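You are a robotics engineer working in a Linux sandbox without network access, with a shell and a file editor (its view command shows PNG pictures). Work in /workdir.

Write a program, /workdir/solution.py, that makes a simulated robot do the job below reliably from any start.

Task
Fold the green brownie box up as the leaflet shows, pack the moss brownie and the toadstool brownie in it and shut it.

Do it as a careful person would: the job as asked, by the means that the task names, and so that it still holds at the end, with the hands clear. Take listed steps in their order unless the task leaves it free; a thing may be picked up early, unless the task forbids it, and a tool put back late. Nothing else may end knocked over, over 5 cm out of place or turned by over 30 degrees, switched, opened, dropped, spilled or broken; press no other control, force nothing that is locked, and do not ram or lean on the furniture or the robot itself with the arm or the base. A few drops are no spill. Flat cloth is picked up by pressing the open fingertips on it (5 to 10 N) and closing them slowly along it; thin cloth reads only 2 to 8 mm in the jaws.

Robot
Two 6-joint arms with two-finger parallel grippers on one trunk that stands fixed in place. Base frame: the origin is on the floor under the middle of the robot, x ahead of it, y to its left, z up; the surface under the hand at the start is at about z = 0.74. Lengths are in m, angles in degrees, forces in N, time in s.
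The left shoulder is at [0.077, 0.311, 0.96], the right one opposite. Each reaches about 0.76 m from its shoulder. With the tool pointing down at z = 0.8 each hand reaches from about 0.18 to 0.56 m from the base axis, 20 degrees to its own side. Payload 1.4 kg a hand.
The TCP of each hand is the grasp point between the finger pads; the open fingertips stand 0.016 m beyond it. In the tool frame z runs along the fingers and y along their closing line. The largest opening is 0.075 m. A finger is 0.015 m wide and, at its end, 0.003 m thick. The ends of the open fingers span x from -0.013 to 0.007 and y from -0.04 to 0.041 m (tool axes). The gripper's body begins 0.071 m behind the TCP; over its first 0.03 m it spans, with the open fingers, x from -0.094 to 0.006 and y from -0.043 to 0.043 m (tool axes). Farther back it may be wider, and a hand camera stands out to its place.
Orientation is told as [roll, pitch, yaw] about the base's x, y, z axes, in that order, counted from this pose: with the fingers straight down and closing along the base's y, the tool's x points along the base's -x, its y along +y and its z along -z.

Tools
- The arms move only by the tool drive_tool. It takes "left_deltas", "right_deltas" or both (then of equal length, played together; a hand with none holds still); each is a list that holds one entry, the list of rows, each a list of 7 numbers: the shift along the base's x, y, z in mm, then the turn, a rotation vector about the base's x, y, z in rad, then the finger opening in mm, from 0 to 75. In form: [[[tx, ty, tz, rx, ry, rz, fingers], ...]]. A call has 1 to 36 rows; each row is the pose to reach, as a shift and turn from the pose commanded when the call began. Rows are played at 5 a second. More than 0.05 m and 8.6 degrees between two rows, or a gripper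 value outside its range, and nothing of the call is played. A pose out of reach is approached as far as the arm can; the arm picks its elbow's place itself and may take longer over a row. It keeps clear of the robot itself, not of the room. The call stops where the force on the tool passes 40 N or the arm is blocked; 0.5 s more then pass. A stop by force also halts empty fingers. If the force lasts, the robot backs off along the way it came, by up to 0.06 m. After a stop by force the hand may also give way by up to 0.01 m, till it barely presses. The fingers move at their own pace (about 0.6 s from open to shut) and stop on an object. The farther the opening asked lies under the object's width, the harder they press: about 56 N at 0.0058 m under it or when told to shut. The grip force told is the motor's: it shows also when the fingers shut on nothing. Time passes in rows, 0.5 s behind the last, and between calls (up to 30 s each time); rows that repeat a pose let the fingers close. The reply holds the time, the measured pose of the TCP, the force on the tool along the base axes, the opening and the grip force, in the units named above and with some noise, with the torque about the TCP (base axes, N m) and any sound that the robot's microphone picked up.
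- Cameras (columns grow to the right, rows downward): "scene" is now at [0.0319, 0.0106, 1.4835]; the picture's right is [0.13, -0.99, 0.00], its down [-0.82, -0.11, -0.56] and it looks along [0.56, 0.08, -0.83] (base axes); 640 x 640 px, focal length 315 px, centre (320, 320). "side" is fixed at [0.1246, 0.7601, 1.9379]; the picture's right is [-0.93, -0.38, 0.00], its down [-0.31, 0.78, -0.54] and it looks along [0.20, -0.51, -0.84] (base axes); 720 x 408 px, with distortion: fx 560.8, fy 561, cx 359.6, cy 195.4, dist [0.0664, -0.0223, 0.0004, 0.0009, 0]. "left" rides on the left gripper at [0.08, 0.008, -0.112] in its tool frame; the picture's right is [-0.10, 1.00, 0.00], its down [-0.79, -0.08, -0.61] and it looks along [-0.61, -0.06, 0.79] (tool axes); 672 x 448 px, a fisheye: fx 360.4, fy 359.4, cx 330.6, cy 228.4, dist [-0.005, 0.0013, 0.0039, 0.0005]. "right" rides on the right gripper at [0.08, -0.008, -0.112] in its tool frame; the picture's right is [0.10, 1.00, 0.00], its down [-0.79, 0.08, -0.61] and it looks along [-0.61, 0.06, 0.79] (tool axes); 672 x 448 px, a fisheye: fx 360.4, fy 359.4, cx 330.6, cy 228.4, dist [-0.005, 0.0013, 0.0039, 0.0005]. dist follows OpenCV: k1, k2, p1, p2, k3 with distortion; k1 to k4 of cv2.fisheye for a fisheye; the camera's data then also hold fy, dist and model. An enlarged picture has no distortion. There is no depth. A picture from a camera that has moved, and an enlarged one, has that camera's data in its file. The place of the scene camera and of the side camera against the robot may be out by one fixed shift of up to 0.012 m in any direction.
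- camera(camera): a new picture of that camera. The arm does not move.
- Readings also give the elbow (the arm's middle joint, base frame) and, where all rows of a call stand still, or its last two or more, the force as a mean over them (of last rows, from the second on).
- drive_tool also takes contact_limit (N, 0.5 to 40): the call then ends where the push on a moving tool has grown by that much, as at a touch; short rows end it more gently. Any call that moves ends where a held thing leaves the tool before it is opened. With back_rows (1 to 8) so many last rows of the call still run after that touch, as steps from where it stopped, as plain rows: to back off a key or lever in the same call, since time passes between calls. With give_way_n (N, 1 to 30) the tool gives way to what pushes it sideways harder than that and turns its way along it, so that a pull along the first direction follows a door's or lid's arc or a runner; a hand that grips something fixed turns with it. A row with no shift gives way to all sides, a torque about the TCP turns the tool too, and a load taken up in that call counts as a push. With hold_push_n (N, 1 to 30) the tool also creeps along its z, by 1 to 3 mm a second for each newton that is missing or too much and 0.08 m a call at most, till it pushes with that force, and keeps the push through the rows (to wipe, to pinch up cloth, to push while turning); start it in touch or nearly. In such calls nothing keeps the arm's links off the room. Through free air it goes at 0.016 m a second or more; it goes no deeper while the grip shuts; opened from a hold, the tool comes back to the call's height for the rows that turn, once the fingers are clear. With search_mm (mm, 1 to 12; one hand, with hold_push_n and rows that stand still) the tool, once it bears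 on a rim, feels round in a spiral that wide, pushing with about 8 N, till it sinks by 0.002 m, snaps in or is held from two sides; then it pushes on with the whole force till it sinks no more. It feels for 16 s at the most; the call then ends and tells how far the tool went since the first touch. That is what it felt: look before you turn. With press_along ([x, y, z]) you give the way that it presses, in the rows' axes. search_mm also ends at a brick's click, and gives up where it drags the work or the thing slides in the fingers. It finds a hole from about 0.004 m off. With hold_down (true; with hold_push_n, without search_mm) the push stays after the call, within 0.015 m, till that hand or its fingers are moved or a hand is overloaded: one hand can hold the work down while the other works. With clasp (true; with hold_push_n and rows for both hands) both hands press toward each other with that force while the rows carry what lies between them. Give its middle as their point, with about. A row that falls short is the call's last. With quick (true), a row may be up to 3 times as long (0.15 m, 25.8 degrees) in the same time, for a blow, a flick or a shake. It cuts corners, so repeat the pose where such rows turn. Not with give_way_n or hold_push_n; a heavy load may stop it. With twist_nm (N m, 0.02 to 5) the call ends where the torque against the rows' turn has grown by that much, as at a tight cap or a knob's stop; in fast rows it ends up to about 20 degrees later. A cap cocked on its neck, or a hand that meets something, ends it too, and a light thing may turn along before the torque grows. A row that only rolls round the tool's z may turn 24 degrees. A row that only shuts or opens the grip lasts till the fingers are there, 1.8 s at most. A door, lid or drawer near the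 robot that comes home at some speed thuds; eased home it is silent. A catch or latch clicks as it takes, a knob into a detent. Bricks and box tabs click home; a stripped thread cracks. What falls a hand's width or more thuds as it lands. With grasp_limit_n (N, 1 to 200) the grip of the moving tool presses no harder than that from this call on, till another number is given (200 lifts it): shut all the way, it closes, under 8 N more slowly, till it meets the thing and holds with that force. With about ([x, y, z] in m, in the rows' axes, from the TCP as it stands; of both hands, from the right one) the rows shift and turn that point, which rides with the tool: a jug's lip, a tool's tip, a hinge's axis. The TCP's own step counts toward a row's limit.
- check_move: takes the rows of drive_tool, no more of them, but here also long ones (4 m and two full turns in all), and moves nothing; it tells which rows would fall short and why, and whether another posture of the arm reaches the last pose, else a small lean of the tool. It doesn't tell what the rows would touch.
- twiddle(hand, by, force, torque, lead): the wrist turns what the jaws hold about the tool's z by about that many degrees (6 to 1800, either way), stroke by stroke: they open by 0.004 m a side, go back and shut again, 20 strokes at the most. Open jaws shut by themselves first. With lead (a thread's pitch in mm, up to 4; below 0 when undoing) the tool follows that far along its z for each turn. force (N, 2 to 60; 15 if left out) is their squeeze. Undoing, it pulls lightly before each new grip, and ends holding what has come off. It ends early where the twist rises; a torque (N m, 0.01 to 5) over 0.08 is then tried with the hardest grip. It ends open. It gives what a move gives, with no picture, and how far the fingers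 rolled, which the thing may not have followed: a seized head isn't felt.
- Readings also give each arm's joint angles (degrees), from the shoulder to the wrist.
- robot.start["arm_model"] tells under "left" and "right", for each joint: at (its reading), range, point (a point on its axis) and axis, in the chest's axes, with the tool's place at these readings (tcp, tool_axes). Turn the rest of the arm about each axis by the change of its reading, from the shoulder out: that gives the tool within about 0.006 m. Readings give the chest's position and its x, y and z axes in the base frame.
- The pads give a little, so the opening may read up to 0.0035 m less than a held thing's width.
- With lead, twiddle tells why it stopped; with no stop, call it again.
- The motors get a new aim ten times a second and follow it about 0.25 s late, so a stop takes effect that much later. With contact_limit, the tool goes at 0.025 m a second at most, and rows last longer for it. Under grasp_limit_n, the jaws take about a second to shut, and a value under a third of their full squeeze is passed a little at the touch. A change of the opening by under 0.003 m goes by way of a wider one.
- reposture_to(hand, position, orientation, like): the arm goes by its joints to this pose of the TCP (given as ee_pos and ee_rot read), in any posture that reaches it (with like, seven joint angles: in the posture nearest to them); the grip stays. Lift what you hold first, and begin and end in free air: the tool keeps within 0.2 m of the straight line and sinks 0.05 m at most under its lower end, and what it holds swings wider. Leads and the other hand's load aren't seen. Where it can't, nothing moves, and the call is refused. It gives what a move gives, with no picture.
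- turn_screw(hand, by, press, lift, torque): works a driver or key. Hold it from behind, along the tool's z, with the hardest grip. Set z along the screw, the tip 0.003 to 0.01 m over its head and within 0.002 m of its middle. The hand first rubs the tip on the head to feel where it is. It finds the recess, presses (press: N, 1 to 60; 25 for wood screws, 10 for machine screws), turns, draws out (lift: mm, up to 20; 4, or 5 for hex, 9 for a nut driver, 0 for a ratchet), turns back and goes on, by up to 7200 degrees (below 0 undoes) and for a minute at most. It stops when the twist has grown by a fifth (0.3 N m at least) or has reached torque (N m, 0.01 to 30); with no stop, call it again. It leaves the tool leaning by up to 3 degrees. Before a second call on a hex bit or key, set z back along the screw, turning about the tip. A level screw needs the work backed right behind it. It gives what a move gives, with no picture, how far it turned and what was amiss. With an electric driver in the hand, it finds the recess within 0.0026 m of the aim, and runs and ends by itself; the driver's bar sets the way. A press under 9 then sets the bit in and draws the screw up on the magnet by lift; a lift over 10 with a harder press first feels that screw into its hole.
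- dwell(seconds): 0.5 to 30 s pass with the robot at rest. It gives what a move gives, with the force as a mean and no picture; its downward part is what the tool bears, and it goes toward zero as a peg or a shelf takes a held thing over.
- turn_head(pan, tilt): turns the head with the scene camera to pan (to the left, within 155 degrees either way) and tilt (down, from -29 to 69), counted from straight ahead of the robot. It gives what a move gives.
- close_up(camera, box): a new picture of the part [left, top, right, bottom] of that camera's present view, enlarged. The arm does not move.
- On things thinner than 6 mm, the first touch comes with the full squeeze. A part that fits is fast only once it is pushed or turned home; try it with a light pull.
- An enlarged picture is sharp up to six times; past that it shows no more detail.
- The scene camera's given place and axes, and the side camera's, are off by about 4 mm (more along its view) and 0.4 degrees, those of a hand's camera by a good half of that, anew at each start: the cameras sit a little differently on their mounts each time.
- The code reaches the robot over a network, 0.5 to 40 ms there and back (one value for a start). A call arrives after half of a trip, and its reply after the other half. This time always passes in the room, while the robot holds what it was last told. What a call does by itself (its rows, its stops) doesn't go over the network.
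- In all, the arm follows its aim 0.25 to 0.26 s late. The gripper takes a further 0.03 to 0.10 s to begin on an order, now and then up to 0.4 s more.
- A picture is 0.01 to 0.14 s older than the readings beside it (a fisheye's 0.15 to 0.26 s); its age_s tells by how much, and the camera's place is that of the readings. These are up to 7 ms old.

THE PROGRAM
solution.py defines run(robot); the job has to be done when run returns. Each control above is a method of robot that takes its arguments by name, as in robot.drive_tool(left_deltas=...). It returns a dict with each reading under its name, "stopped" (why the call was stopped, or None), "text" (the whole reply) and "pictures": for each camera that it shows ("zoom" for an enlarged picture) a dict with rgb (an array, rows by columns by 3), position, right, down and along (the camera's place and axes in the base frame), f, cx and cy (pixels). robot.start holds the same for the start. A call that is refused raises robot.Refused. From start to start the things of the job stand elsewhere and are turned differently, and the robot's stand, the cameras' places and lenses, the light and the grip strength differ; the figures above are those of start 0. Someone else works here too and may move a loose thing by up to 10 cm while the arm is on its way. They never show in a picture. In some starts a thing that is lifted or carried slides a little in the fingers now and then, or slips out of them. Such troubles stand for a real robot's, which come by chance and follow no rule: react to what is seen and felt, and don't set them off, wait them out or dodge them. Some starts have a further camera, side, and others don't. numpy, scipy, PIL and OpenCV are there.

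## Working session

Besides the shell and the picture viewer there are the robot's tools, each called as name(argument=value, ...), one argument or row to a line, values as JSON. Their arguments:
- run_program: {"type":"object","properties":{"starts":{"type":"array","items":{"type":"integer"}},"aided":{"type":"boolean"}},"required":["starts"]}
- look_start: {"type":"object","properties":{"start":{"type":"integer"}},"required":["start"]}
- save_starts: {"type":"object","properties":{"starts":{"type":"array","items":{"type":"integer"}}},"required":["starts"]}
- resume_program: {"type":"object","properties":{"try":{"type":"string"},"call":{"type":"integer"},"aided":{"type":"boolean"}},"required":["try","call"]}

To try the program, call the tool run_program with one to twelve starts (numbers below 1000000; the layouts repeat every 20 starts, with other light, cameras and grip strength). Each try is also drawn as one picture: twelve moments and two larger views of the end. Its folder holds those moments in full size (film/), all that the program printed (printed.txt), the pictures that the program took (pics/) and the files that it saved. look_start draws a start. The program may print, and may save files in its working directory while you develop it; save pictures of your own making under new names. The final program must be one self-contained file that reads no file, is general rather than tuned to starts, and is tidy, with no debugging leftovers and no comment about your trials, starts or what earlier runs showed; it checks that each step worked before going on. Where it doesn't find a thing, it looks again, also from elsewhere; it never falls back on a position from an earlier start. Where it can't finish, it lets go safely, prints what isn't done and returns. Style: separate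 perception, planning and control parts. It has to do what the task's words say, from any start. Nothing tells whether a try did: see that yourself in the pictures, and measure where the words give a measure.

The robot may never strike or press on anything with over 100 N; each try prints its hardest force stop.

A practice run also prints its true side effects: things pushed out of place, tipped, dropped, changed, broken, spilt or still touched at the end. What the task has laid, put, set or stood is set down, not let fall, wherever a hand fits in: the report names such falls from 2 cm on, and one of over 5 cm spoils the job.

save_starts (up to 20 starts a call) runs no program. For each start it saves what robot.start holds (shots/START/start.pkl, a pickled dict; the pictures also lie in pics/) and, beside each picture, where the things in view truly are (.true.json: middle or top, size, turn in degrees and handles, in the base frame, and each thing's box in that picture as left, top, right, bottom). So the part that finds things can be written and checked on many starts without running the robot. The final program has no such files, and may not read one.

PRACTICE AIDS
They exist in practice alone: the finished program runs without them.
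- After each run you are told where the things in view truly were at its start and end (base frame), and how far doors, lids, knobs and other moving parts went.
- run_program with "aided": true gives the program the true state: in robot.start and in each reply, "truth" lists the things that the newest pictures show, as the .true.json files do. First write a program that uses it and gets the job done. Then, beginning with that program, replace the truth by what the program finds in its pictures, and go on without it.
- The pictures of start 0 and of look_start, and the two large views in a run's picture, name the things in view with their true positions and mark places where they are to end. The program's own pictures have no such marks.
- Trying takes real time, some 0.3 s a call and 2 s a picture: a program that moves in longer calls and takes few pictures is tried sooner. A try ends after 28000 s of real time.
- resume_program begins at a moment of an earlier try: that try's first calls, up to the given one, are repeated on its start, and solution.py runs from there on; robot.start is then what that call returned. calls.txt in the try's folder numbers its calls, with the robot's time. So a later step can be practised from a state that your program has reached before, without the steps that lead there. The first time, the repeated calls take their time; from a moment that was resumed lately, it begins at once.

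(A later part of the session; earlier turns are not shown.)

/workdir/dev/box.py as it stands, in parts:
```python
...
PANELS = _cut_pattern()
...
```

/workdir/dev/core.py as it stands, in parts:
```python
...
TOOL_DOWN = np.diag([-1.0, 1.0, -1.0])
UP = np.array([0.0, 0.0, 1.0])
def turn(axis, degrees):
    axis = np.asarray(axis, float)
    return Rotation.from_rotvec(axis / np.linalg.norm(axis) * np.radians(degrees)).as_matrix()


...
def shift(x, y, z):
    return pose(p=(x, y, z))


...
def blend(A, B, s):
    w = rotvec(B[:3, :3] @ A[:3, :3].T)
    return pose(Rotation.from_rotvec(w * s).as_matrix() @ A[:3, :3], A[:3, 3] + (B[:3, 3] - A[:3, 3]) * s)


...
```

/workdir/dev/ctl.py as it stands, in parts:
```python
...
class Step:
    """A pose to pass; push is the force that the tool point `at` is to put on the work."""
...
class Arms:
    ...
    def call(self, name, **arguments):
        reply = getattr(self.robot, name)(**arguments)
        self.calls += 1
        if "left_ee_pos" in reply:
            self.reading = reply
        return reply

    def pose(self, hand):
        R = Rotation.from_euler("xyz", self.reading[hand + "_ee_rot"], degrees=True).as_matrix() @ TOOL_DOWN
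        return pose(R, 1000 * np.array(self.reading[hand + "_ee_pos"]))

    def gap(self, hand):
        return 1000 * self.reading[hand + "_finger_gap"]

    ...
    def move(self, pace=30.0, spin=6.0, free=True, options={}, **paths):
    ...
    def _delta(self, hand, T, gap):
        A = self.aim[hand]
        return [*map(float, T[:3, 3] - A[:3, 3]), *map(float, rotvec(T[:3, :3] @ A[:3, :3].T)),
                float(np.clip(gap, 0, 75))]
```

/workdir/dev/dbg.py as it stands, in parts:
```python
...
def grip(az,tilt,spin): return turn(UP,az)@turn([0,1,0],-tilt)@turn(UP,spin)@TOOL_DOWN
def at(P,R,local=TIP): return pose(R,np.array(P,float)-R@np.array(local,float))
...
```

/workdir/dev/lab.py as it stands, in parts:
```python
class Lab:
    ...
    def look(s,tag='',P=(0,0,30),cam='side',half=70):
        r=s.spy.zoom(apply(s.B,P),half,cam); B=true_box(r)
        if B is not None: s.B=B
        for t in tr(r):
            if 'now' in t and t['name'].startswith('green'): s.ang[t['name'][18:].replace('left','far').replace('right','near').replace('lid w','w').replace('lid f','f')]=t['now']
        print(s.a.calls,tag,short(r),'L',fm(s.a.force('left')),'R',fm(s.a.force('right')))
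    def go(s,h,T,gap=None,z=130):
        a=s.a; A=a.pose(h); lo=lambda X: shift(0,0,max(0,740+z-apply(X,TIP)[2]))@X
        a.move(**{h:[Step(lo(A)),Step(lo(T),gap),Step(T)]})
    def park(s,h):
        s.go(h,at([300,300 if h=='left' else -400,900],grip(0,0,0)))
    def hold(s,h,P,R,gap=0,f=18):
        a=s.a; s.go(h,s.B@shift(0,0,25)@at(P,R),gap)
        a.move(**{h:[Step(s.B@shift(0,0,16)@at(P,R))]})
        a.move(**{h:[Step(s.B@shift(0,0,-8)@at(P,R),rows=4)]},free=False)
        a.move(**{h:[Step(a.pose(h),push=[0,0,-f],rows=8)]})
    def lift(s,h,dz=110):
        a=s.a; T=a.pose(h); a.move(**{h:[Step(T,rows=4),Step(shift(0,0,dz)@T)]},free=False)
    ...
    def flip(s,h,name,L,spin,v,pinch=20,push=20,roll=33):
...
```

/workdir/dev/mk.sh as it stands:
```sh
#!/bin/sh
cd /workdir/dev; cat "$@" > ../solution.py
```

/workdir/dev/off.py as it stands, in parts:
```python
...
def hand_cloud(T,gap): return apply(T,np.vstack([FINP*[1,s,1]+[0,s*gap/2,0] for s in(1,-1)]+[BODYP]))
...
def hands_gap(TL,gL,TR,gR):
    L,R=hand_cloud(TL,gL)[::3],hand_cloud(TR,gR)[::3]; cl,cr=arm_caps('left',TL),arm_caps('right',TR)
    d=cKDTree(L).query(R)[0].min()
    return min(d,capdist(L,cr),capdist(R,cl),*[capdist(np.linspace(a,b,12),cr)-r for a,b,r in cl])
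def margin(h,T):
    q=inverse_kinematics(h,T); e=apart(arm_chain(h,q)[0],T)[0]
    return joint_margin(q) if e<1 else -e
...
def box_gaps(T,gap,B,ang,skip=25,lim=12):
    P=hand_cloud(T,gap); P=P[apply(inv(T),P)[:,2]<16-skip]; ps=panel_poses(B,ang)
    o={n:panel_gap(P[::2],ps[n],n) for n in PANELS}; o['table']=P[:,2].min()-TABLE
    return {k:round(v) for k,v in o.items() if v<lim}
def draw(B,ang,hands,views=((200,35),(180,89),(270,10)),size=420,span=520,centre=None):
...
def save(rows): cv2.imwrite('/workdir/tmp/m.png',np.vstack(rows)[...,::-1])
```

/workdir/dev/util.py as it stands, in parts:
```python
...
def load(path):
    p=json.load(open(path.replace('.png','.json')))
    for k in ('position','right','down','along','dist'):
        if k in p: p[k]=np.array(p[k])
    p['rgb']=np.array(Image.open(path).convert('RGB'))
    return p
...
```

resume_program(
  try="020_start2",
  call=21,
  aided=true,
)

```text
start 2: the program ran to its end; ended at 182 s after 50 calls; force stops 0; side effects: bake box is still touched; picture: runs/021_start2/film.png
truly, at the start (base frame, m): green brownie box middle [0.368, -0.106, 0.741], turned -179.0 degrees; moss brownie middle [0.259, 0.208, 0.758], turned -93.0 degrees; green brownie box inside top [0.368, -0.108, 0.743], turned -179.0 degrees; toadstool brownie middle [0.379, 0.202, 0.758], turned -93.0 degrees; green brownie box right side middle [0.265, -0.109, 0.741], turned to -0.0 degrees (shut 90.0, open 0.0); green brownie box front wall middle [0.366, -0.003, 0.741], turned to -0.0 degrees (shut 90.0, open 0.0); green brownie box right front ear middle [0.263, -0.011, 0.741], turned to -0.0 degrees (shut 90.0, open 0.0); green brownie box wall top middle [0.366, 0.032, 0.741], turned to -0.0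 degrees (shut 90.0, open 0.0); green brownie box inner wall middle [0.365, 0.066, 0.741], turned to -0.0 degrees (shut 90.0, open 0.0); green brownie box right back ear middle [0.267, -0.206, 0.741], turned to 0.0 degrees (shut 90.0, open 0.0); green brownie box back wall middle [0.371, -0.21, 0.741], turned to -0.0 degrees (shut 90.0, open 0.0); green brownie box left side middle [0.472, -0.104, 0.741], turned to -0.0 degrees (shut 90.0, open 0.0); green brownie box left front ear middle [0.469, -0.007, 0.741], turned to -0.0 degrees (shut 90.0, open 0.0); marble brownie board middle [0.319, 0.205, 0.744], turned -93.0 degrees; green brownie box left back ear middle [0.473, -0.202, 0.741], turned to 0.0 degrees (shut 90.0, open 0.0); green brownie box lid middle [0.373, -0.308, 0.741], turned to -0.0 degrees (shut 90.0, open 0.0)
truly, at the end (base frame, m): green brownie box middle [0.378, -0.15, 0.741], turned 180.0 degrees; moss brownie middle [0.259, 0.208, 0.758], turned -93.0 degrees; green brownie box inside top [0.378, -0.152, 0.743], turned 180.0 degrees; toadstool brownie middle [0.379, 0.202, 0.758], turned -93.0 degrees; green brownie box left side middle [0.446, -0.151, 0.773], turned to 95.3 degrees (shut 90.0, open 0.0); green brownie box front wall middle [0.379, -0.047, 0.742], turned to 0.0 degrees (shut 90.0, open 0.0); green brownie box right side middle [0.275, -0.149, 0.742], turned to 0.2 degrees (shut 90.0, open 0.0); green brownie box left back ear middle [0.465, -0.241, 0.775], turned to -41.3 degrees (shut 90.0, open 0.0); green brownie box right front ear middle [0.276, -0.052, 0.742], turned to 0.2 degrees (shut 90.0, open 0.0); green brownie box wall top middle [0.379, -0.012, 0.742], turned to -0.0 degrees (shut 90.0, open 0.0); green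 brownie box left front ear middle [0.467, -0.061, 0.775], turned to -41.3 degrees (shut 90.0, open 0.0); green brownie box back wall middle [0.377, -0.254, 0.741], turned to 0.1 degrees (shut 90.0, open 0.0); green brownie box inner wall middle [0.379, 0.022, 0.742], turned to -0.0 degrees (shut 90.0, open 0.0); green brownie box right back ear middle [0.274, -0.247, 0.742], turned to 0.2 degrees (shut 90.0, open 0.0); green brownie box left lid wing middle [0.467, -0.356, 0.742], turned to 0.1 degrees (shut 90.0, open 0.0); green brownie box lid middle [0.376, -0.352, 0.742], turned to -0.1 degrees (shut 90.0, open 0.0)
truly, parts that move: green brownie box right side turns from 90 (shut) to 0 (open) degrees: -0 at the start, -0 to 0.2 on the way, 0.2 at the end; green brownie box front wall turns from 90 (shut) to 0 (open) degrees: -0 at the start, -0 to 0.2 on the way, 0 at the end; green brownie box right front ear turns from 90 (shut) to 0 (open) degrees: -0 at the start, -0 to 0.2 on the way, 0.2 at the end; green brownie box wall top turns from 90 (shut) to 0 (open) degrees: -0 at the start, -0 to -0 on the way, -0 at the end; green brownie box inner wall turns from 90 (shut) to 0 (open) degrees: -0 at the start, -0 to -0 on the way, -0 at the end; green brownie box right back ear turns from 90 (shut) to 0 (open) degrees: 0 at the start, 0 to 0.2 on the way, 0.2 at the end; green brownie box back wall turns from 90 (shut) to 0 (open) degrees: -0 at the start, -0 to 0.1 on the way, 0.1 at the end; green brownie box left side turns from 90 (shut) to 0 (open) degrees: -0 at the start, -0 to 159.7 on the way, 95.3 at the end
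2 resume box(370 -139 741)y0t0 ls=10 L (-0 -1 2) R (-0 -2 -2)
8 held box(375 -146 741)y0t0 ls=10 L (-6 8 26) R (1 1 2)
10 beside box(375 -146 741)y0t0 ls=10 L (-6 7 26) R (7 1 -0)
12 under box(375 -146 741)y0t0 ls=14 L (-6 7 26) R (11 2 -2)
14 30 box(375 -146 741)y0t0 ls=36 L (-6 7 24) R (12 -0 -4)
16 back box(375 -147 741)y0t0 ls=20 L (-6 7 26) R (-8 -1 1)
18 60 box(375 -147 741)y0t0 ls=60 L (-6 6 26) R (11 -1 -1)
20 back box(375 -147 741)y0t0 ls=27 L (-5 7 25) R (-7 -1 1)
22 90 box(375 -147 741)y0t0 ls=86 L (-6 6 26) R (11 -1 0)
24 back box(375 -147 741)y0t0 ls=40 L (-6 7 26) R (-9 -1 1)
26 120 box(375 -147 741)y-1t0 ls=135 lbe=-2 lfe=-2 L (-6 7 25) R (9 0 -1)
28 back box(376 -147 741)y-1t0 ls=71 lbe=-1 lfe=-1 L (-5 7 25) R (-9 -2 -0)
30 145 box(376 -148 741)y-1t0 ls=138 lbe=-6 lfe=-6 L (-6 7 25) R (8 -2 4)
32 back box(376 -148 741)y-1t0 ls=76 lbe=-1 lfe=-1 L (-5 7 25) R (-10 -1 0)
34 160 box(376 -148 741)y-1t0 ls=143 lbe=-15 lfe=-16 L (-6 7 24) R (5 -2 13)
36 back box(376 -148 741)y-1t0 ls=81 lbe=-4 lfe=-4 L (-5 7 24) R (-9 -2 1)
38 175 box(376 -148 741)y-1t0 ls=144 lbe=-21 lfe=-21 L (-7 7 25) R (4 -3 12)
40 back box(376 -148 741)y-1t0 ls=84 lbe=-8 lfe=-8 L (-5 6 24) R (-9 -1 -0)
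42 175 box(376 -148 741)y-1t0 ls=147 lbe=-28 lfe=-28 L (-6 7 25) R (2 -3 17)
44 waited box(376 -149 741)y-1t0 ls=160 lbe=-73 lfe=-73 L (-6 6 23) R (2 -2 14)
46 back box(376 -149 741)y-1t0 ls=95 lbe=-41 lfe=-41 L (-6 6 24) R (-9 -2 0)
48 wait box(377 -150 741)y0t0 ls=95 lbe=-41 lfe=-41 L (-5 5 23) R (-5 -0 0)
50 wait box(378 -150 741)y0t0 ls=95 lbe=-41 lfe=-41 L (-4 5 22) R (-2 -1 1)
```

```bash
cd /workdir
cat > tmp/t2.py <<'E'
import sys; sys.path.insert(0,'dev')
from off import *
B=pose(p=(370,-160,740))
def O(rx,ry,spin): return turn([0,1,0],ry)@turn([1,0,0],rx)@turn(UP,spin)@TOOL_DOWN   # rx>0: top leans to -y; ry>0: top leans to +x
def pad(P,R,d,g): return B@at(P,R,[0,np.sign(R[:,1]@d)*g/2,16])
rows=[]
# near side: left pushes, right holds
for roll in (10,20,30):
  for lean in (15,25):
    for hl,hr in ((15,0),(25,0),(25,10)):
      TR=B@at([25,-25,3],O(hl,hr,90)); R=O(-lean,-roll,-90)
      Ts=[(pad([-71.5-r*np.cos(np.radians(t)),25,2+r*np.sin(np.radians(t))],R,[-1,0,0],g),g) for t,r,g in((0,72,75),(90,48,30),(150,48,25))]
      print(roll,lean,hl,hr,[round(hands_gap(T,g,TR,0)) for T,g in Ts],[round(margin('left',T)) for T,g in Ts],round(margin('right',TR)),box_gaps(TR,0,B,{'far side':88,'near side':150}))
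st={'far side':88,'near side':88}
for sx in (-1,1):
  for sy,h,o in ((1,'left','right'),(-1,'right','left')):
    for lean,hl in ((25,25),(32,30)):
      R=O(-sy*lean,0,-90*sy); TH=B@at([-sx*35,-sy*40,3],O(sy*hl,-sx*8,90*sy))
      Ts=[(pad([sx*(71.5-u),sy*(68.3+w),30],R,[-sx,0,0],g),g) for u,w,g in((-25,45,75),(36,25,75),(34,-25,75),(28,-35,30))]
      f=lambda T,g: hands_gap(T,g,TH,0) if h=='left' else hands_gap(TH,0,T,g)
      print(sx,sy,lean,[round(f(T,g)) for T,g in Ts],[round(margin(h,T)) for T,g in Ts],round(margin(o,TH)),box_gaps(TH,0,B,st))
    if sy==1: rows.append(draw(B,{**st,('near' if sx<0 else 'far')+' front ear':135},{h:Ts[2],o:(TH,0)}))
save(rows)
E
python3 tmp/t2.py
```

```text
10 15 15 0 [46, 15, -7] [59, 49, 46] 47 {}
10 15 25 0 [47, 16, 0] [59, 49, 46] 42 {}
10 15 25 10 [64, 38, 1] [59, 49, 46] 41 {'far side': 8, 'far back ear': 10}
10 25 15 0 [47, 17, -6] [75, 65, 62] 47 {}
10 25 25 0 [48, 18, 1] [75, 65, 62] 42 {}
10 25 25 10 [67, 39, 2] [75, 65, 62] 41 {'far side': 8, 'far back ear': 10}
20 15 15 0 [61, 27, 0] [66, 58, 56] 47 {}
20 15 25 0 [63, 29, 1] [66, 58, 56] 42 {}
20 15 25 10 [81, 49, 12] [66, 58, 56] 41 {'far side': 8, 'far back ear': 10}
20 25 15 0 [61, 27, 1] [71, 75, 71] 47 {}
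20 25 25 0 [64, 30, 1] [71, 75, 71] 42 {}
20 25 25 10 [84, 51, 16] [71, 75, 71] 41 {'far side': 8, 'far back ear': 10}
30 15 15 0 [74, 35, 7] [64, 67, 64] 47 {}
30 15 25 0 [76, 39, 9] [64, 67, 64] 42 {}
30 15 25 10 [95, 58, 27] [64, 67, 64] 41 {'far side': 8, 'far back ear': 10}
30 25 15 0 [74, 35, 8] [67, 73, 74] 47 {}
30 25 25 0 [79, 40, 13] [67, 73, 74] 42 {}
30 25 25 10 [98, 61, 31] [67, 73, 74] 41 {'far side': 8, 'far back ear': 10}
-1 1 25 [99, 39, 26, 27] [56, 69, 64, 61] 39 {'far side': 9, 'far back ear': 9}
-1 1 32 [113, 60, 29, 31] [49, 64, 71, 71] 36 {'far side': 9, 'far back ear': 8}
-1 -1 25 [100, 40, 26, 27] [20, 31, 33, 37] 25 {'far side': 8, 'far front ear': 8}
-1 -1 32 [114, 60, 29, 31] [16, 24, 32, 35] 37 {'far side': 8, 'far front ear': 8}
1 1 25 [100, 40, 26, 27] [16, 44, 21, 25] 32 {'near side': 8, 'near back ear': 8}
1 1 32 [114, 60, 29, 31] [31, 53, 37, 41] 31 {'near side': 8, 'near back ear': 8}
1 -1 25 [99, 39, 26, 27] [27, 30, 38, 40] 70 {'near side': 9, 'near front ear': 9}
1 -1 32 [113, 60, 29, 31] [23, 26, 35, 37] 72 {'near side': 9, 'near front ear': 8}
```

View /workdir/tmp/m.png

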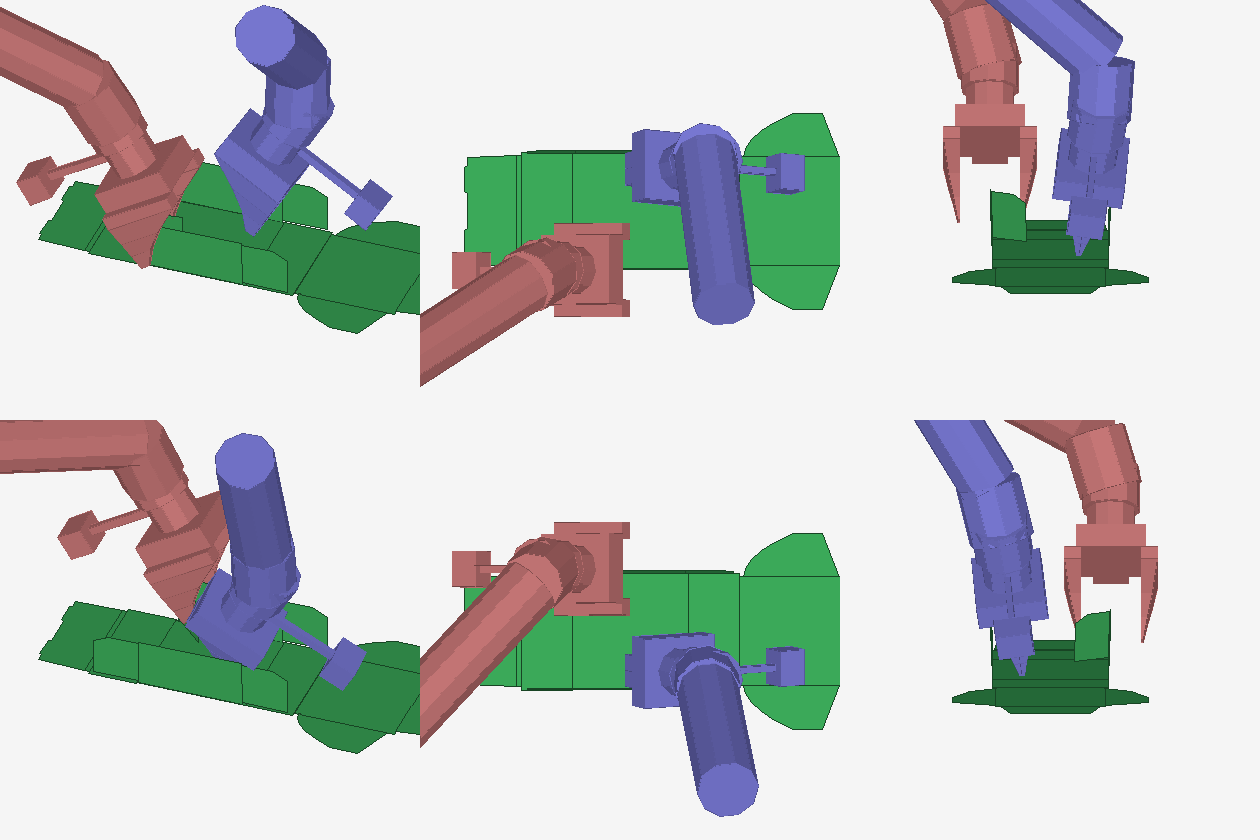

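```bash
cd /workdir; cat >> dev/lab.py <<'E'
def O(rx,ry,spin): return turn([0,1,0],ry)@turn([1,0,0],rx)@turn(UP,spin)@TOOL_DOWN
def pad(P,R,d,g): return at(P,R,[0,np.sign(R[:,1]@d)*g/2,16])
OTHER={'left':'right','right':'left'}
def side(s,name,h,R,v,HP,HR,top=152):
    a=s.a; sx=PANELS[name][1][0]
    def arc(d,r=48,f=0):
        g=float(np.interp(d,[30,90],[75,28])); c,n=np.cos(np.radians(d)),np.sin(np.radians(d))
        return Step(s.B@pad([sx*(71.5+r*c),v,r*n+2.5],R,[sx,0,0],g),g,push=f*s.B[:3,:3]@[-sx*n,0,c])
    s.go(h,shift(0,0,25)@arc(0,76).T,75,100)
    s.hold(OTHER[h],HP,HR); s.look('held')
    a.move(**{h:[Step(shift(0,0,10)@arc(0,74).T)]}); a.move(**{h:[arc(1,73)]})
    a.move(pace=8,free=False,**{h:[arc(4,45)]+[arc(d,f=4+6*(d>135)) for d in np.linspace(10,top,15)]+[arc(top,f=10)]*2}); s.look('top')
    a.move(pace=15,free=False,**{h:[arc(d,r=52) for d in np.linspace(top,75,6)]+[Step(shift(0,0,50)@arc(80).T,50)]}); s.look('back')
    s.lift(OTHER[h])
def ear(s,sx,sy,gap=30,HP=(32,22)):
    a=s.a; h='left' if sy>0 else 'right'; o=OTHER[h]; R=O(-sy*25,0,-90*sy)
    def P(u,w,g=75,z=30,f=(0,0)): return Step(s.B@pad([sx*(71.5-u),sy*(68.3+w),z],R,[-sx,0,0],g),g,push=s.B[:3,:3]@[-sx*f[0],sy*f[1],0])
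    s.go(h,P(-35,48,z=85).T,75,100)
    s.hold(o,[-sx*HP[0],-sy*HP[1],3],O(sy*25,-sx*5,90*sy)); s.look('held')
    a.move(**{h:[P(-35,48)]})
    for st in ([P(0,50,f=(2,0)),P(20,48,f=(2,-1))],[P(36,28,f=(1,-2))],[P(36,0,f=(0,-3)),P(34,-25,f=(-1,-2))]):
        a.move(pace=10,free=False,**{h:st}); s.look('e')
    a.move(pace=10,free=False,**{h:[P(32,-30,35),P(gap-2,-32,gap)]+[P(gap-2,-32,gap)]*2}); s.look('pinched')
    a.move(free=False,**{h:[P(45,-30,75),P(45,-30,75),P(45,-10,75,z=90)]}); s.look('off')
    s.lift(o)
E
cat > dev/e11.py <<'E'
def run(robot):
    s=Lab(robot); a=s.a
    side(s,'far side','right',O(20,10,90),-25,[-25,25,3],grip(-60,35,-90))
    s.park('left'); s.flip('right','near side',63,-90,25); s.go('right',s.B@at([25,-60,100],O(25,5,90)),0)
    side(s,'near side','left',O(-25,-30,-90),25,[22,-28,3],O(25,6,90))
    ear(s,-1,1)
E
dev/mk.sh core.py box.py ctl.py dbg.py lab.py e11.py
```

```text
(no output)
```

resume_program(
  try="020_start2",
  call=21,
  aided=true,
)

```text
start 2: the program crashed; ended at 95 s after 33 calls; force stops 0; side effects: none; picture: runs/022_start2/film.png
truly, at the start (base frame, m): green brownie box middle [0.368, -0.106, 0.741], turned -179.0 degrees; moss brownie middle [0.259, 0.208, 0.758], turned -93.0 degrees; green brownie box inside top [0.368, -0.108, 0.743], turned -179.0 degrees; toadstool brownie middle [0.379, 0.202, 0.758], turned -93.0 degrees; green brownie box right side middle [0.265, -0.109, 0.741], turned to -0.0 degrees (shut 90.0, open 0.0); green brownie box front wall middle [0.366, -0.003, 0.741], turned to -0.0 degrees (shut 90.0, open 0.0); green brownie box right front ear middle [0.263, -0.011, 0.741], turned to -0.0 degrees (shut 90.0, open 0.0); green brownie box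 wall top middle [0.366, 0.032, 0.741], turned to -0.0 degrees (shut 90.0, open 0.0); green brownie box inner wall middle [0.365, 0.066, 0.741], turned to -0.0 degrees (shut 90.0, open 0.0); green brownie box right back ear middle [0.267, -0.206, 0.741], turned to 0.0 degrees (shut 90.0, open 0.0); green brownie box back wall middle [0.371, -0.21, 0.741], turned to -0.0 degrees (shut 90.0, open 0.0); green brownie box left side middle [0.472, -0.104, 0.741], turned to -0.0 degrees (shut 90.0, open 0.0); green brownie box left front ear middle [0.469, -0.007, 0.741], turned to -0.0 degrees (shut 90.0, open 0.0); marble brownie board middle [0.319, 0.205, 0.744], turned -93.0 degrees; green brownie box left back ear middle [0.473, -0.202, 0.741], turned to 0.0 degrees (shut 90.0, open 0.0); green brownie box lid middle [0.373, -0.308, 0.741], turned to -0.0 degrees (shut 90.0, open 0.0)
truly, at the end (base frame, m): green brownie box middle [0.371, -0.149, 0.741], turned 180.0 degrees; moss brownie middle [0.259, 0.208, 0.758], turned -93.0 degrees; green brownie box inside top [0.371, -0.151, 0.743], turned 180.0 degrees; toadstool brownie middle [0.379, 0.202, 0.758], turned -93.0 degrees; green brownie box right side middle [0.268, -0.149, 0.746], turned to 8.2 degrees (shut 90.0, open 0.0); green brownie box left back ear middle [0.452, -0.247, 0.771], turned to -1.7 degrees (shut 90.0, open 0.0); green brownie box right front ear middle [0.268, -0.051, 0.746], turned to 0.2 degrees (shut 90.0, open 0.0); green brownie box back wall middle [0.371, -0.252, 0.742], turned to 0.1 degrees (shut 90.0, open 0.0); green brownie box left side middle [0.451, -0.149, 0.772], turned to 73.4 degrees (shut 90.0, open 0.0); green brownie box right back ear middle [0.268, -0.247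, 0.746], turned to 0.2 degrees (shut 90.0, open 0.0); green brownie box front wall middle [0.371, -0.046, 0.742], turned to 0.3 degrees (shut 90.0, open 0.0); green brownie box lid middle [0.371, -0.35, 0.742], turned to -0.1 degrees (shut 90.0, open 0.0); green brownie box wall top middle [0.371, -0.011, 0.742], turned to -0.0 degrees (shut 90.0, open 0.0); green brownie box left lid wing middle [0.461, -0.354, 0.742], turned to 0.1 degrees (shut 90.0, open 0.0); green brownie box left front ear middle [0.452, -0.052, 0.771], turned to -1.7 degrees (shut 90.0, open 0.0); green brownie box inner wall middle [0.371, 0.024, 0.742], turned to -0.0 degrees (shut 90.0, open 0.0)
truly, parts that move: green brownie box right side turns from 90 (shut) to 0 (open) degrees: -0 at the start, -0 to 33.4 on the way, 8.2 at the end; green brownie box front wall turns from 90 (shut) to 0 (open) degrees: -0 at the start, -0 to 0.3 on the way, 0.3 at the end; green brownie box right front ear turns from 90 (shut) to 0 (open) degrees: -0 at the start, -0 to 0.2 on the way, 0.2 at the end; green brownie box wall top turns from 90 (shut) to 0 (open) degrees: -0 at the start, -0 to -0 on the way, -0 at the end; green brownie box inner wall turns from 90 (shut) to 0 (open) degrees: -0 at the start, -0 to -0 on the way, -0 at the end; green brownie box right back ear turns from 90 (shut) to 0 (open) degrees: 0 at the start, 0 to 0.2 on the way, 0.2 at the end; green brownie box back wall turns from 90 (shut) to 0 (open) degrees: -0 at the start, -0 to 0.8 on the way, 0.1 at the end; green brownie box left side turns from 90 (shut) to 0 (open) degrees: -0 at the start, -0 to 142.2 on the way, 73.4 at the end
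2 resume box(370 -139 741)y0t0 ls=10 L (-0 -1 2) R (-0 -2 -2)
8 held box(375 -146 741)y0t0 ls=10 L (-6 6 26) R (1 1 2)
12 top box(375 -147 741)y0t0 ls=142 lbe=-15 lfe=-15 L (-5 6 27) R (8 -3 10)
14 back box(375 -147 741)y0t0 ls=74 lbe=-2 lfe=-2 L (-6 7 26) R (-1 1 -3)
near side level (0.61 0.52 0.49 0.22) 7 gap 55.2 17.7
31 flipped 55.2 box(371 -149 741)y0t0 rs=8 ls=73 lbe=-2 L (-4 -1 -0) R (-1 -0 -1)
Traceback (most recent call last):
  File "solution.py", line 357, in run
    side(s,'near side','left',O(-25,-30,-90),25,[22,-28,3],O(25,6,90))
    ~~~~^^^^^^^^^^^^^^^^^^^^^^^^^^^^^^^^^^^^^^^^^^^^^^^^^^^^^^^^^^^^^^
  File "solution.py", line 336, in side
    s.go(h,shift(0,0,25)@arc(0,76).T,75,100)
    ~~~~^^^^^^^^^^^^^^^^^^^^^^^^^^^^^^^^^^^^
  File "solution.py", line 300, in go
    a.move(**{h:[Step(lo(A)),Step(lo(T),gap),Step(T)]})
    ~~~~~~^^^^^^^^^^^^^^^^^^^^^^^^^^^^^^^^^^^^^^^^^^^^^
  File "solution.py", line 226, in move
    reply = self.play({h: rows for h, (rows, _) in planned.items()}, options)
  File "solution.py", line 252, in play
    raise Blocked(cut)
<run_path>.Blocked: left hand out of reach, approached as far as the arm can: row 20 (row 20: the arm would meet the robot's body; short by 0.019 m and 1.0 degrees)
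```

```bash
cd /workdir; ls runs/022_start2 runs/022_start2/film; python3 -c "
from PIL import Image
I=Image.open('runs/022_start2/film.png'); print(I.size)"
```

```text
runs/022_start2:
calls.txt
film
film.png
pics
printed.txt
solution.py

runs/022_start2/film:
00_33s.png
01_44s.png
02_50s.png
03_50s.png
04_56s.png
05_67s.png
06_73s.png
07_83s.png
08_88s.png
09_88s.png
10_95s.png
11_95s.png
(1280, 1000)
```

View /workdir/runs/022_start2/film.png

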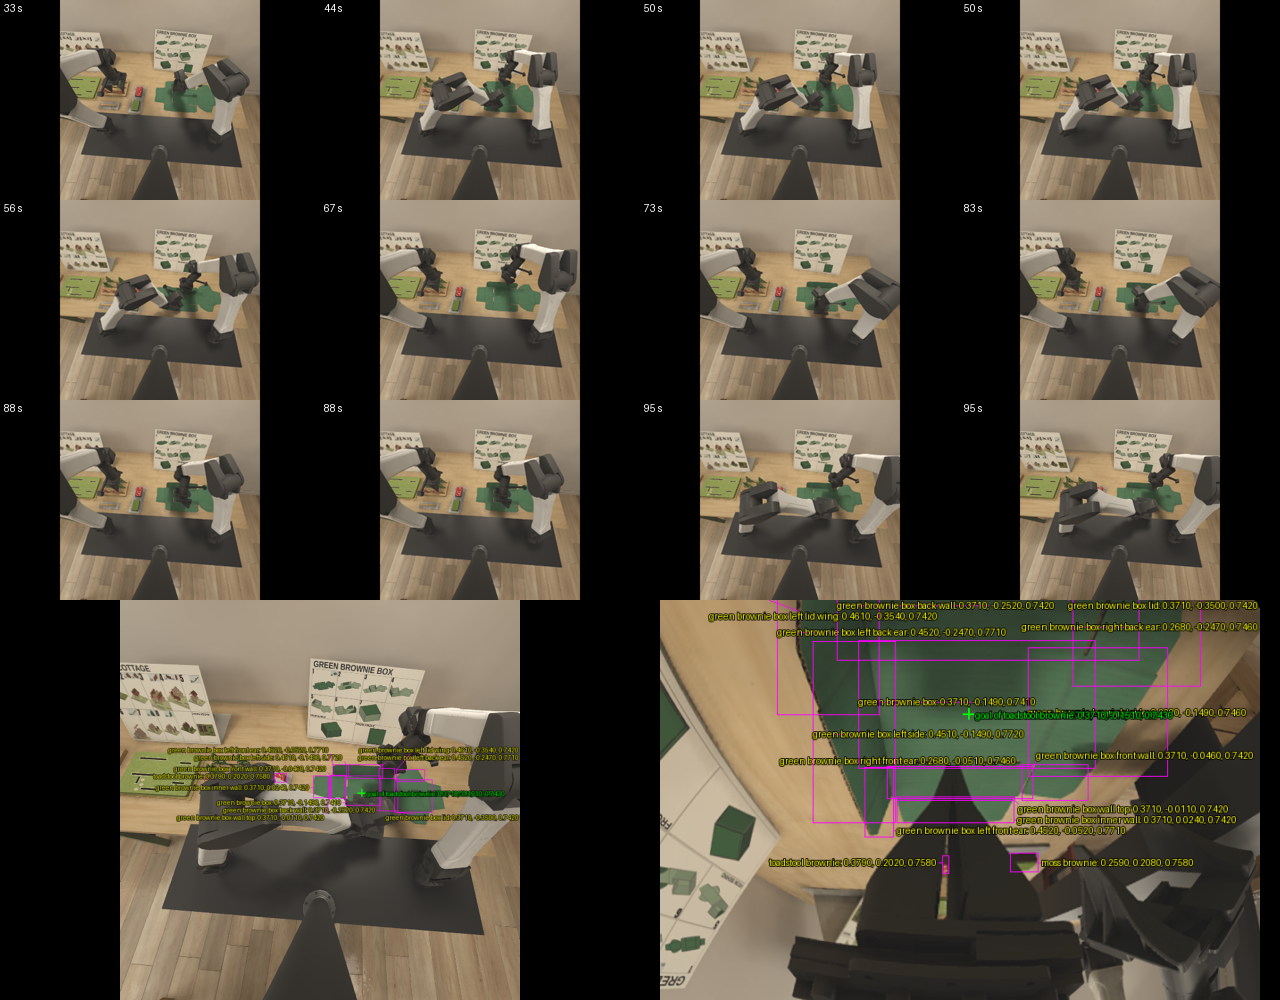

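```bash
cd /workdir; cat > dev/e12.py <<'E'
import pickle,re
def run(robot):
    s=Lab(robot); a=s.a; rng=np.random.default_rng(1); L=[]
    B=pose(p=(380,-150,790))
    def probe(h,A,Z,g):
        rows=[a._delta(h,blend(A,Z,k/29),g) for k in range(30)]
        r=a.call('check_move',**{h+'_deltas':[rows]}); m=re.search(r'row (\d+): ([^;]*);',r['text'])
        if not L: print(r['text'][:600])
        L.append((h,A,Z,g,a.pose(OTHER[h]),a.gap(OTHER[h]),m.groups() if m else None))
    s.park('right')
    for o,R in (('left',grip(-60,35,-90)),('left',O(-25,0,-90)),('right',O(25,0,90))):
        h=OTHER[o]; s.park(h); s.go(o,B@at([0,0,0],R),0); sy=1 if h=='left' else -1
        for k in range(30):
            R=O(-sy*rng.uniform(10,35),rng.uniform(-20,12),-90*sy+rng.uniform(-10,10)); x=rng.uniform(-90,90); z=rng.uniform(0,50)
            probe(h,B@at([x,sy*150,z],R),B@at([x,sy*5,z],R),rng.choice([0,30,75]))
        if o=='left' and R[0,2]: 
          for k in range(10):
            R=O(-sy*rng.uniform(0,35),rng.uniform(-30,0),-90*sy)
            probe(h,at([320,-330,745],R),at([175,-180,745],R),75)
    pickle.dump(L,open('log.pkl','wb'))
E
dev/mk.sh core.py box.py ctl.py dbg.py lab.py e12.py
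```

```text
(no output)
```

resume_program(
  try="020_start2",
  call=21,
  aided=true,
)

```text
start 2: the program ran to its end; ended at 64 s after 119 calls; force stops 0; side effects: none; picture: runs/023_start2/film.png
truly, at the start (base frame, m): green brownie box middle [0.368, -0.106, 0.741], turned -179.0 degrees; moss brownie middle [0.259, 0.208, 0.758], turned -93.0 degrees; green brownie box inside top [0.368, -0.108, 0.743], turned -179.0 degrees; toadstool brownie middle [0.379, 0.202, 0.758], turned -93.0 degrees; green brownie box right side middle [0.265, -0.109, 0.741], turned to -0.0 degrees (shut 90.0, open 0.0); green brownie box front wall middle [0.366, -0.003, 0.741], turned to -0.0 degrees (shut 90.0, open 0.0); green brownie box right front ear middle [0.263, -0.011, 0.741], turned to -0.0 degrees (shut 90.0, open 0.0); green brownie box wall top middle [0.366, 0.032, 0.741], turned to -0.0 degrees (shut 90.0, open 0.0); green brownie box inner wall middle [0.365, 0.066, 0.741], turned to -0.0 degrees (shut 90.0, open 0.0); green brownie box right back ear middle [0.267, -0.206, 0.741], turned to 0.0 degrees (shut 90.0, open 0.0); green brownie box back wall middle [0.371, -0.21, 0.741], turned to -0.0 degrees (shut 90.0, open 0.0); green brownie box left side middle [0.472, -0.104, 0.741], turned to -0.0 degrees (shut 90.0, open 0.0); green brownie box left front ear middle [0.469, -0.007, 0.741], turned to -0.0 degrees (shut 90.0, open 0.0); marble brownie board middle [0.319, 0.205, 0.744], turned -93.0 degrees; green brownie box left back ear middle [0.473, -0.202, 0.741], turned to 0.0 degrees (shut 90.0, open 0.0); green brownie box lid middle [0.373, -0.308, 0.741], turned to -0.0 degrees (shut 90.0, open 0.0)
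truly, at the end (base frame, m): green brownie box middle [0.37, -0.139, 0.741], turned 180.0 degrees; moss brownie middle [0.259, 0.208, 0.758], turned -93.0 degrees; green brownie box inside top [0.37, -0.14, 0.743], turned 180.0 degrees; toadstool brownie middle [0.379, 0.202, 0.758], turned -93.0 degrees; green brownie box back wall middle [0.369, -0.242, 0.742], turned to 0.1 degrees (shut 90.0, open 0.0); green brownie box left side middle [0.473, -0.139, 0.747], turned to 10.3 degrees (shut 90.0, open 0.0); green brownie box right side middle [0.267, -0.138, 0.742], turned to 0.2 degrees (shut 90.0, open 0.0); green brownie box front wall middle [0.371, -0.035, 0.742], turned to 0.2 degrees (shut 90.0, open 0.0); green brownie box left back ear middle [0.472, -0.237, 0.747], turned to 0.1 degrees (shut 90.0, open 0.0); green brownie box right back ear middle [0.266, -0.236, 0.742], turned to 0.2 degrees (shut 90.0, open 0.0); green brownie box left front ear middle [0.473, -0.042, 0.747], turned to 0.0 degrees (shut 90.0, open 0.0); green brownie box wall top middle [0.371, -0.001, 0.742], turned to 0.0 degrees (shut 90.0, open 0.0); green brownie box right front ear middle [0.268, -0.04, 0.742], turned to 0.2 degrees (shut 90.0, open 0.0); cottage fence middle [0.358, 0.375, 0.771], turned -90.0 degrees; forked fir half middle [0.408, 0.358, 0.788], turned -90.0 degrees; marble brownie board middle [0.319, 0.205, 0.744], turned -93.0 degrees
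truly, parts that move: green brownie box right side turns from 90 (shut) to 0 (open) degrees: -0 at the start, -0 to 0.2 on the way, 0.2 at the end; green brownie box front wall turns from 90 (shut) to 0 (open) degrees: -0 at the start, -0 to 0.2 on the way, 0.2 at the end; green brownie box right front ear turns from 90 (shut) to 0 (open) degrees: -0 at the start, -0 to 0.2 on the way, 0.2 at the end; green brownie box wall top turns from 90 (shut) to 0 (open) degrees: -0 at the start, -0 to -0 on the way, 0 at the end; green brownie box inner wall turns from 90 (shut) to 0 (open) degrees: -0 at the start, -0 to -0 on the way, 0 at the end; green brownie box right back ear turns from 90 (shut) to 0 (open) degrees: 0 at the start, 0 to 0.2 on the way, 0.2 at the end; green brownie box back wall turns from 90 (shut) to 0 (open) degrees: -0 at the start, -0 to 0.1 on the way, 0.1 at the end; green brownie box left side turns from 90 (shut) to 0 (open) degrees: -0 at the start, -0 to 10.3 on the way, 10.3 at the end
2 resume box(370 -139 741)y0t0 ls=10 L (-0 -1 2) R (-0 -2 -2)
every row is in reach
```

```bash
cd /workdir; cat > tmp/t3.py <<'E'
import sys,pickle,glob; sys.path.insert(0,'dev')
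from off import *
L=pickle.load(open(sorted(glob.glob('runs/*/log.pkl'))[-1],'rb')); o={}
for h,A,Z,g,TO,go,m in L:
    k=int(m[0])-1 if m else 29; T=blend(A,Z,k/29)
    d=hands_gap(T,g,TO,go) if h=='left' else hands_gap(TO,go,T,g)
    P=hand_cloud(T,g); b=np.hypot(np.maximum(P[:,0]-150,0),np.maximum(P[:,2]-893,0)).min()
    w=m[1] if m else 'free'
    o.setdefault(w,[]).append(round(b if 'body' in w else d))
for k in o: print(k,sorted(o[k]))
E
python3 tmp/t3.py
```

```text
free [1, 1, 1, 1, 1, 1, 1, 1, 2, 4, 5, 6, 10, 12, 16, 16, 18, 21, 21, 21, 26, 29, 36, 53]
the arm would meet the other arm [0, 0, 0, 0, 0, 0, 0, 0, 0, 0, 0, 0, 0, 0, 0, 0, 0, 0, 0, 0, 0, 0, 0, 0, 0, 0, 1, 1, 1, 1, 1, 1, 1, 1, 1, 1, 1, 1, 1, 1, 1, 1, 1, 1, 1, 1, 1, 1, 1, 1, 1, 2, 2, 5, 8, 8, 9, 9, 11, 15, 18, 21, 30]
the arm would meet the robot's body [5, 6, 14, 14, 15, 15, 16, 16, 17, 17, 17, 17, 18, 18, 18, 18]
joint 6 at its end (1 is at the shoulder) [106, 110]
joint 3 at its end (1 is at the shoulder) [43, 73]
joint 4 at its end (1 is at the shoulder) [11]
the arm can't take that pose from this posture [0, 1]
```

```bash
cd /workdir
python3 - <<'E'
s=open('dev/lab.py').read()
s=s.replace("def side(s,name,h,R,v,HP,HR,top=152):","def side(s,name,h,RR,v,HP,HR,top=158):")
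s=s.replace("        g=float(np.interp(d,[30,90],[75,28])); c,n","        R=RR(d); g=float(np.interp(d,[30,90],[75,28])); c,n")
s=s.replace("f=4+6*(d>135)","f=4+9*(d>135)").replace("[arc(top,f=10)]*2","[arc(top,f=13)]*4")
open('dev/lab.py','w').write(s)
E
cat > dev/e11.py <<'E'
def run(robot):
    s=Lab(robot); a=s.a
    side(s,'far side','right',lambda d:O(20,10,90),-25,[-25,25,3],grip(-60,35,-90))
    s.park('left'); s.flip('right','near side',63,-90,25); s.go('right',s.B@at([25,-60,100],O(25,5,90)),0)
    side(s,'near side','left',lambda d:O(-25,np.interp(d,[20,110],[-12,-30]),-90),25,[22,-28,3],O(25,4,90))
    ear(s,-1,1)
E
dev/mk.sh core.py box.py ctl.py dbg.py lab.py e11.py
```

```text
(no output)
```

resume_program(
  try="020_start2",
  call=21,
  aided=true,
)

```text
start 2: the program ran to its end; ended at 137 s after 64 calls; force stops 0; side effects: none; picture: runs/024_start2/film.png
truly, at the start (base frame, m): green brownie box middle [0.368, -0.106, 0.741], turned -179.0 degrees; moss brownie middle [0.259, 0.208, 0.758], turned -93.0 degrees; green brownie box inside top [0.368, -0.108, 0.743], turned -179.0 degrees; toadstool brownie middle [0.379, 0.202, 0.758], turned -93.0 degrees; green brownie box right side middle [0.265, -0.109, 0.741], turned to -0.0 degrees (shut 90.0, open 0.0); green brownie box front wall middle [0.366, -0.003, 0.741], turned to -0.0 degrees (shut 90.0, open 0.0); green brownie box right front ear middle [0.263, -0.011, 0.741], turned to -0.0 degrees (shut 90.0, open 0.0); green brownie box wall top middle [0.366, 0.032, 0.741], turned to -0.0 degrees (shut 90.0, open 0.0); green brownie box inner wall middle [0.365, 0.066, 0.741], turned to -0.0 degrees (shut 90.0, open 0.0); green brownie box right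 back ear middle [0.267, -0.206, 0.741], turned to 0.0 degrees (shut 90.0, open 0.0); green brownie box back wall middle [0.371, -0.21, 0.741], turned to -0.0 degrees (shut 90.0, open 0.0); green brownie box left side middle [0.472, -0.104, 0.741], turned to -0.0 degrees (shut 90.0, open 0.0); green brownie box left front ear middle [0.469, -0.007, 0.741], turned to -0.0 degrees (shut 90.0, open 0.0); marble brownie board middle [0.319, 0.205, 0.744], turned -93.0 degrees; green brownie box left back ear middle [0.473, -0.202, 0.741], turned to 0.0 degrees (shut 90.0, open 0.0); green brownie box lid middle [0.373, -0.308, 0.741], turned to -0.0 degrees (shut 90.0, open 0.0)
truly, at the end (base frame, m): green brownie box middle [0.374, -0.149, 0.742], turned 179.0 degrees; moss brownie middle [0.259, 0.208, 0.758], turned -93.0 degrees; green brownie box inside top [0.374, -0.151, 0.743], turned 179.0 degrees; toadstool brownie middle [0.379, 0.202, 0.758], turned -93.0 degrees; green brownie box left side middle [0.452, -0.151, 0.772], turned to 78.1 degrees (shut 90.0, open 0.0); green brownie box left back ear middle [0.456, -0.248, 0.771], turned to -13.5 degrees (shut 90.0, open 0.0); green brownie box right front ear middle [0.296, -0.05, 0.772], turned to -9.4 degrees (shut 90.0, open 0.0); green brownie box right side middle [0.299, -0.148, 0.773], turned to 82.6 degrees (shut 90.0, open 0.0); green brownie box back wall middle [0.372, -0.253, 0.742], turned to 0.0 degrees (shut 90.0, open 0.0); green brownie box right back ear middle [0.28, -0.24, 0.771], turned to -34.3 degrees (shut 90.0, open 0.0); green brownie box front wall middle [0.377, -0.046, 0.742], turned to 0.7 degrees (shut 90.0, open 0.0); green brownie box wall top middle [0.377, -0.011, 0.742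], turned to 1.1 degrees (shut 90.0, open 0.0); green brownie box left front ear middle [0.461, -0.055, 0.771], turned to -13.5 degrees (shut 90.0, open 0.0); green brownie box inner wall middle [0.378, 0.023, 0.743], turned to 0.0 degrees (shut 90.0, open 0.0); green brownie box lid middle [0.369, -0.351, 0.742], turned to -0.0 degrees (shut 90.0, open 0.0); green brownie box left lid wing middle [0.46, -0.356, 0.742], turned to 0.1 degrees (shut 90.0, open 0.0)
truly, parts that move: green brownie box right side turns from 90 (shut) to 0 (open) degrees: -0 at the start, -0 to 157.9 on the way, 82.6 at the end; green brownie box front wall turns from 90 (shut) to 0 (open) degrees: -0 at the start, -0 to 0.8 on the way, 0.7 at the end; green brownie box right front ear turns from 90 (shut) to 0 (open) degrees: -0 at the start, -63.9 to 0.2 on the way, -9.4 at the end; green brownie box wall top turns from 90 (shut) to 0 (open) degrees: -0 at the start, -0 to 1.1 on the way, 1.1 at the end; green brownie box inner wall turns from 90 (shut) to 0 (open) degrees: -0 at the start, -0 to -0 on the way, 0 at the end; green brownie box right back ear turns from 90 (shut) to 0 (open) degrees: 0 at the start, -63.8 to 0.2 on the way, -34.3 at the end; green brownie box back wall turns from 90 (shut) to 0 (open) degrees: -0 at the start, -0 to 0.7 on the way, 0 at the end; green brownie box left side turns from 90 (shut) to 0 (open) degrees: -0 at the start, -0 to 148.3 on the way, 78.1 at the end
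2 resume box(370 -139 741)y0t0 ls=10 L (-0 -1 2) R (-0 -2 -2)
8 held box(375 -147 741)y0t0 ls=10 L (-5 6 26) R (1 1 2)
12 top box(376 -148 741)y0t0 ls=148 lbe=-31 lfe=-31 L (-5 7 25) R (4 -2 21)
14 back box(376 -148 741)y0t0 ls=79 lbe=-14 lfe=-14 L (-5 6 25) R (1 2 -3)
near side level (0.56 0.53 0.42 0.24) 8 gap 57.9 18.0
32 flipped 57.6 box(371 -150 741)y0t0 rs=8 ls=78 lbe=-14 L (-4 -1 -1) R (-2 -0 -2)
39 held box(371 -150 741)y0t0 rs=8 ls=78 lbe=-14 lfe=-14 L (1 -0 2) R (0 -0 23)
43 top box(374 -149 741)y-1t0 rs=158 rfe=-64 ls=78 rbe=-64 lbe=-14 lfe=-14 L (-10 7 17) R (-0 -0 24)
45 back box(374 -149 741)y-1t0 ls=78 rs=82 lbe=-14 rfe=-34 rbe=-34 lfe=-14 L (1 1 -4) R (-0 -1 24)
52 held box(374 -149 741)y-1t0 ls=78 rfe=-34 lbe=-14 rs=82 rbe=-34 lfe=-14 L (-1 -0 4) R (1 -1 23)
55 e box(374 -149 741)y-1t0 rfe=-9 ls=78 wt=1 fw=1 lbe=-14 rs=83 rbe=-34 lfe=-14 L (-6 5 2) R (1 -2 23)
57 e box(374 -149 741)y-1t0 rfe=-9 ls=78 fw=1 wt=1 lbe=-14 rs=83 rbe=-34 lfe=-14 L (-4 7 1) R (1 -1 24)
59 e box(374 -149 741)y-1t0 rs=83 rfe=-9 ls=78 lbe=-14 fw=1 wt=1 rbe=-34 lfe=-14 L (-4 9 2) R (0 -1 24)
61 pinched box(374 -149 741)y-1t0 rs=86 rfe=-9 ls=78 lbe=-14 fw=1 wt=1 rbe=-34 lfe=-14 L (-5 8 2) R (1 -2 24)
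63 off box(374 -149 741)y-1t0 ls=78 rfe=-9 rs=83 lbe=-14 fw=1 rbe=-34 wt=1 lfe=-14 L (-2 0 -4) R (1 -0 24)
```

```bash
cd /workdir; python3 - <<'E'
s=open('dev/lab.py').read()
s=s.replace("top=158):","top=135,wait=20):").replace("f=4+9*(d>135)","f=4").replace("[arc(top,f=13)]*4}); s.look('top')","[arc(top,f=5)]*2}); s.look('top')\n    a.call('dwell',seconds=wait); s.look('waited')")
s=s.replace("P(-35,48,z=85)","P(-35,40,z=85)").replace("[P(-35,48)]","[P(-35,40)]").replace("[P(0,50,f=(2,0)),P(20,48,f=(2,-1))],[P(36,28,f=(1,-2))],[P(36,0,f=(0,-3)),P(34,-25,f=(-1,-2))]","[P(0,42,f=(3,0)),P(18,40,f=(3,-1))],[P(32,24,f=(2,-3))],[P(34,0,f=(0,-4)),P(32,-25,f=(-1,-3))]")
s=s.replace("s.look('pinched')","s.look('pinched'); a.call('dwell',seconds=10)")
open('dev/lab.py','w').write(s)
E
sed -i "s/O(25,4,90))/O(25,4,90),wait=30)/" dev/e11.py
dev/mk.sh core.py box.py ctl.py dbg.py lab.py e11.py
```

```text
(no output)
```

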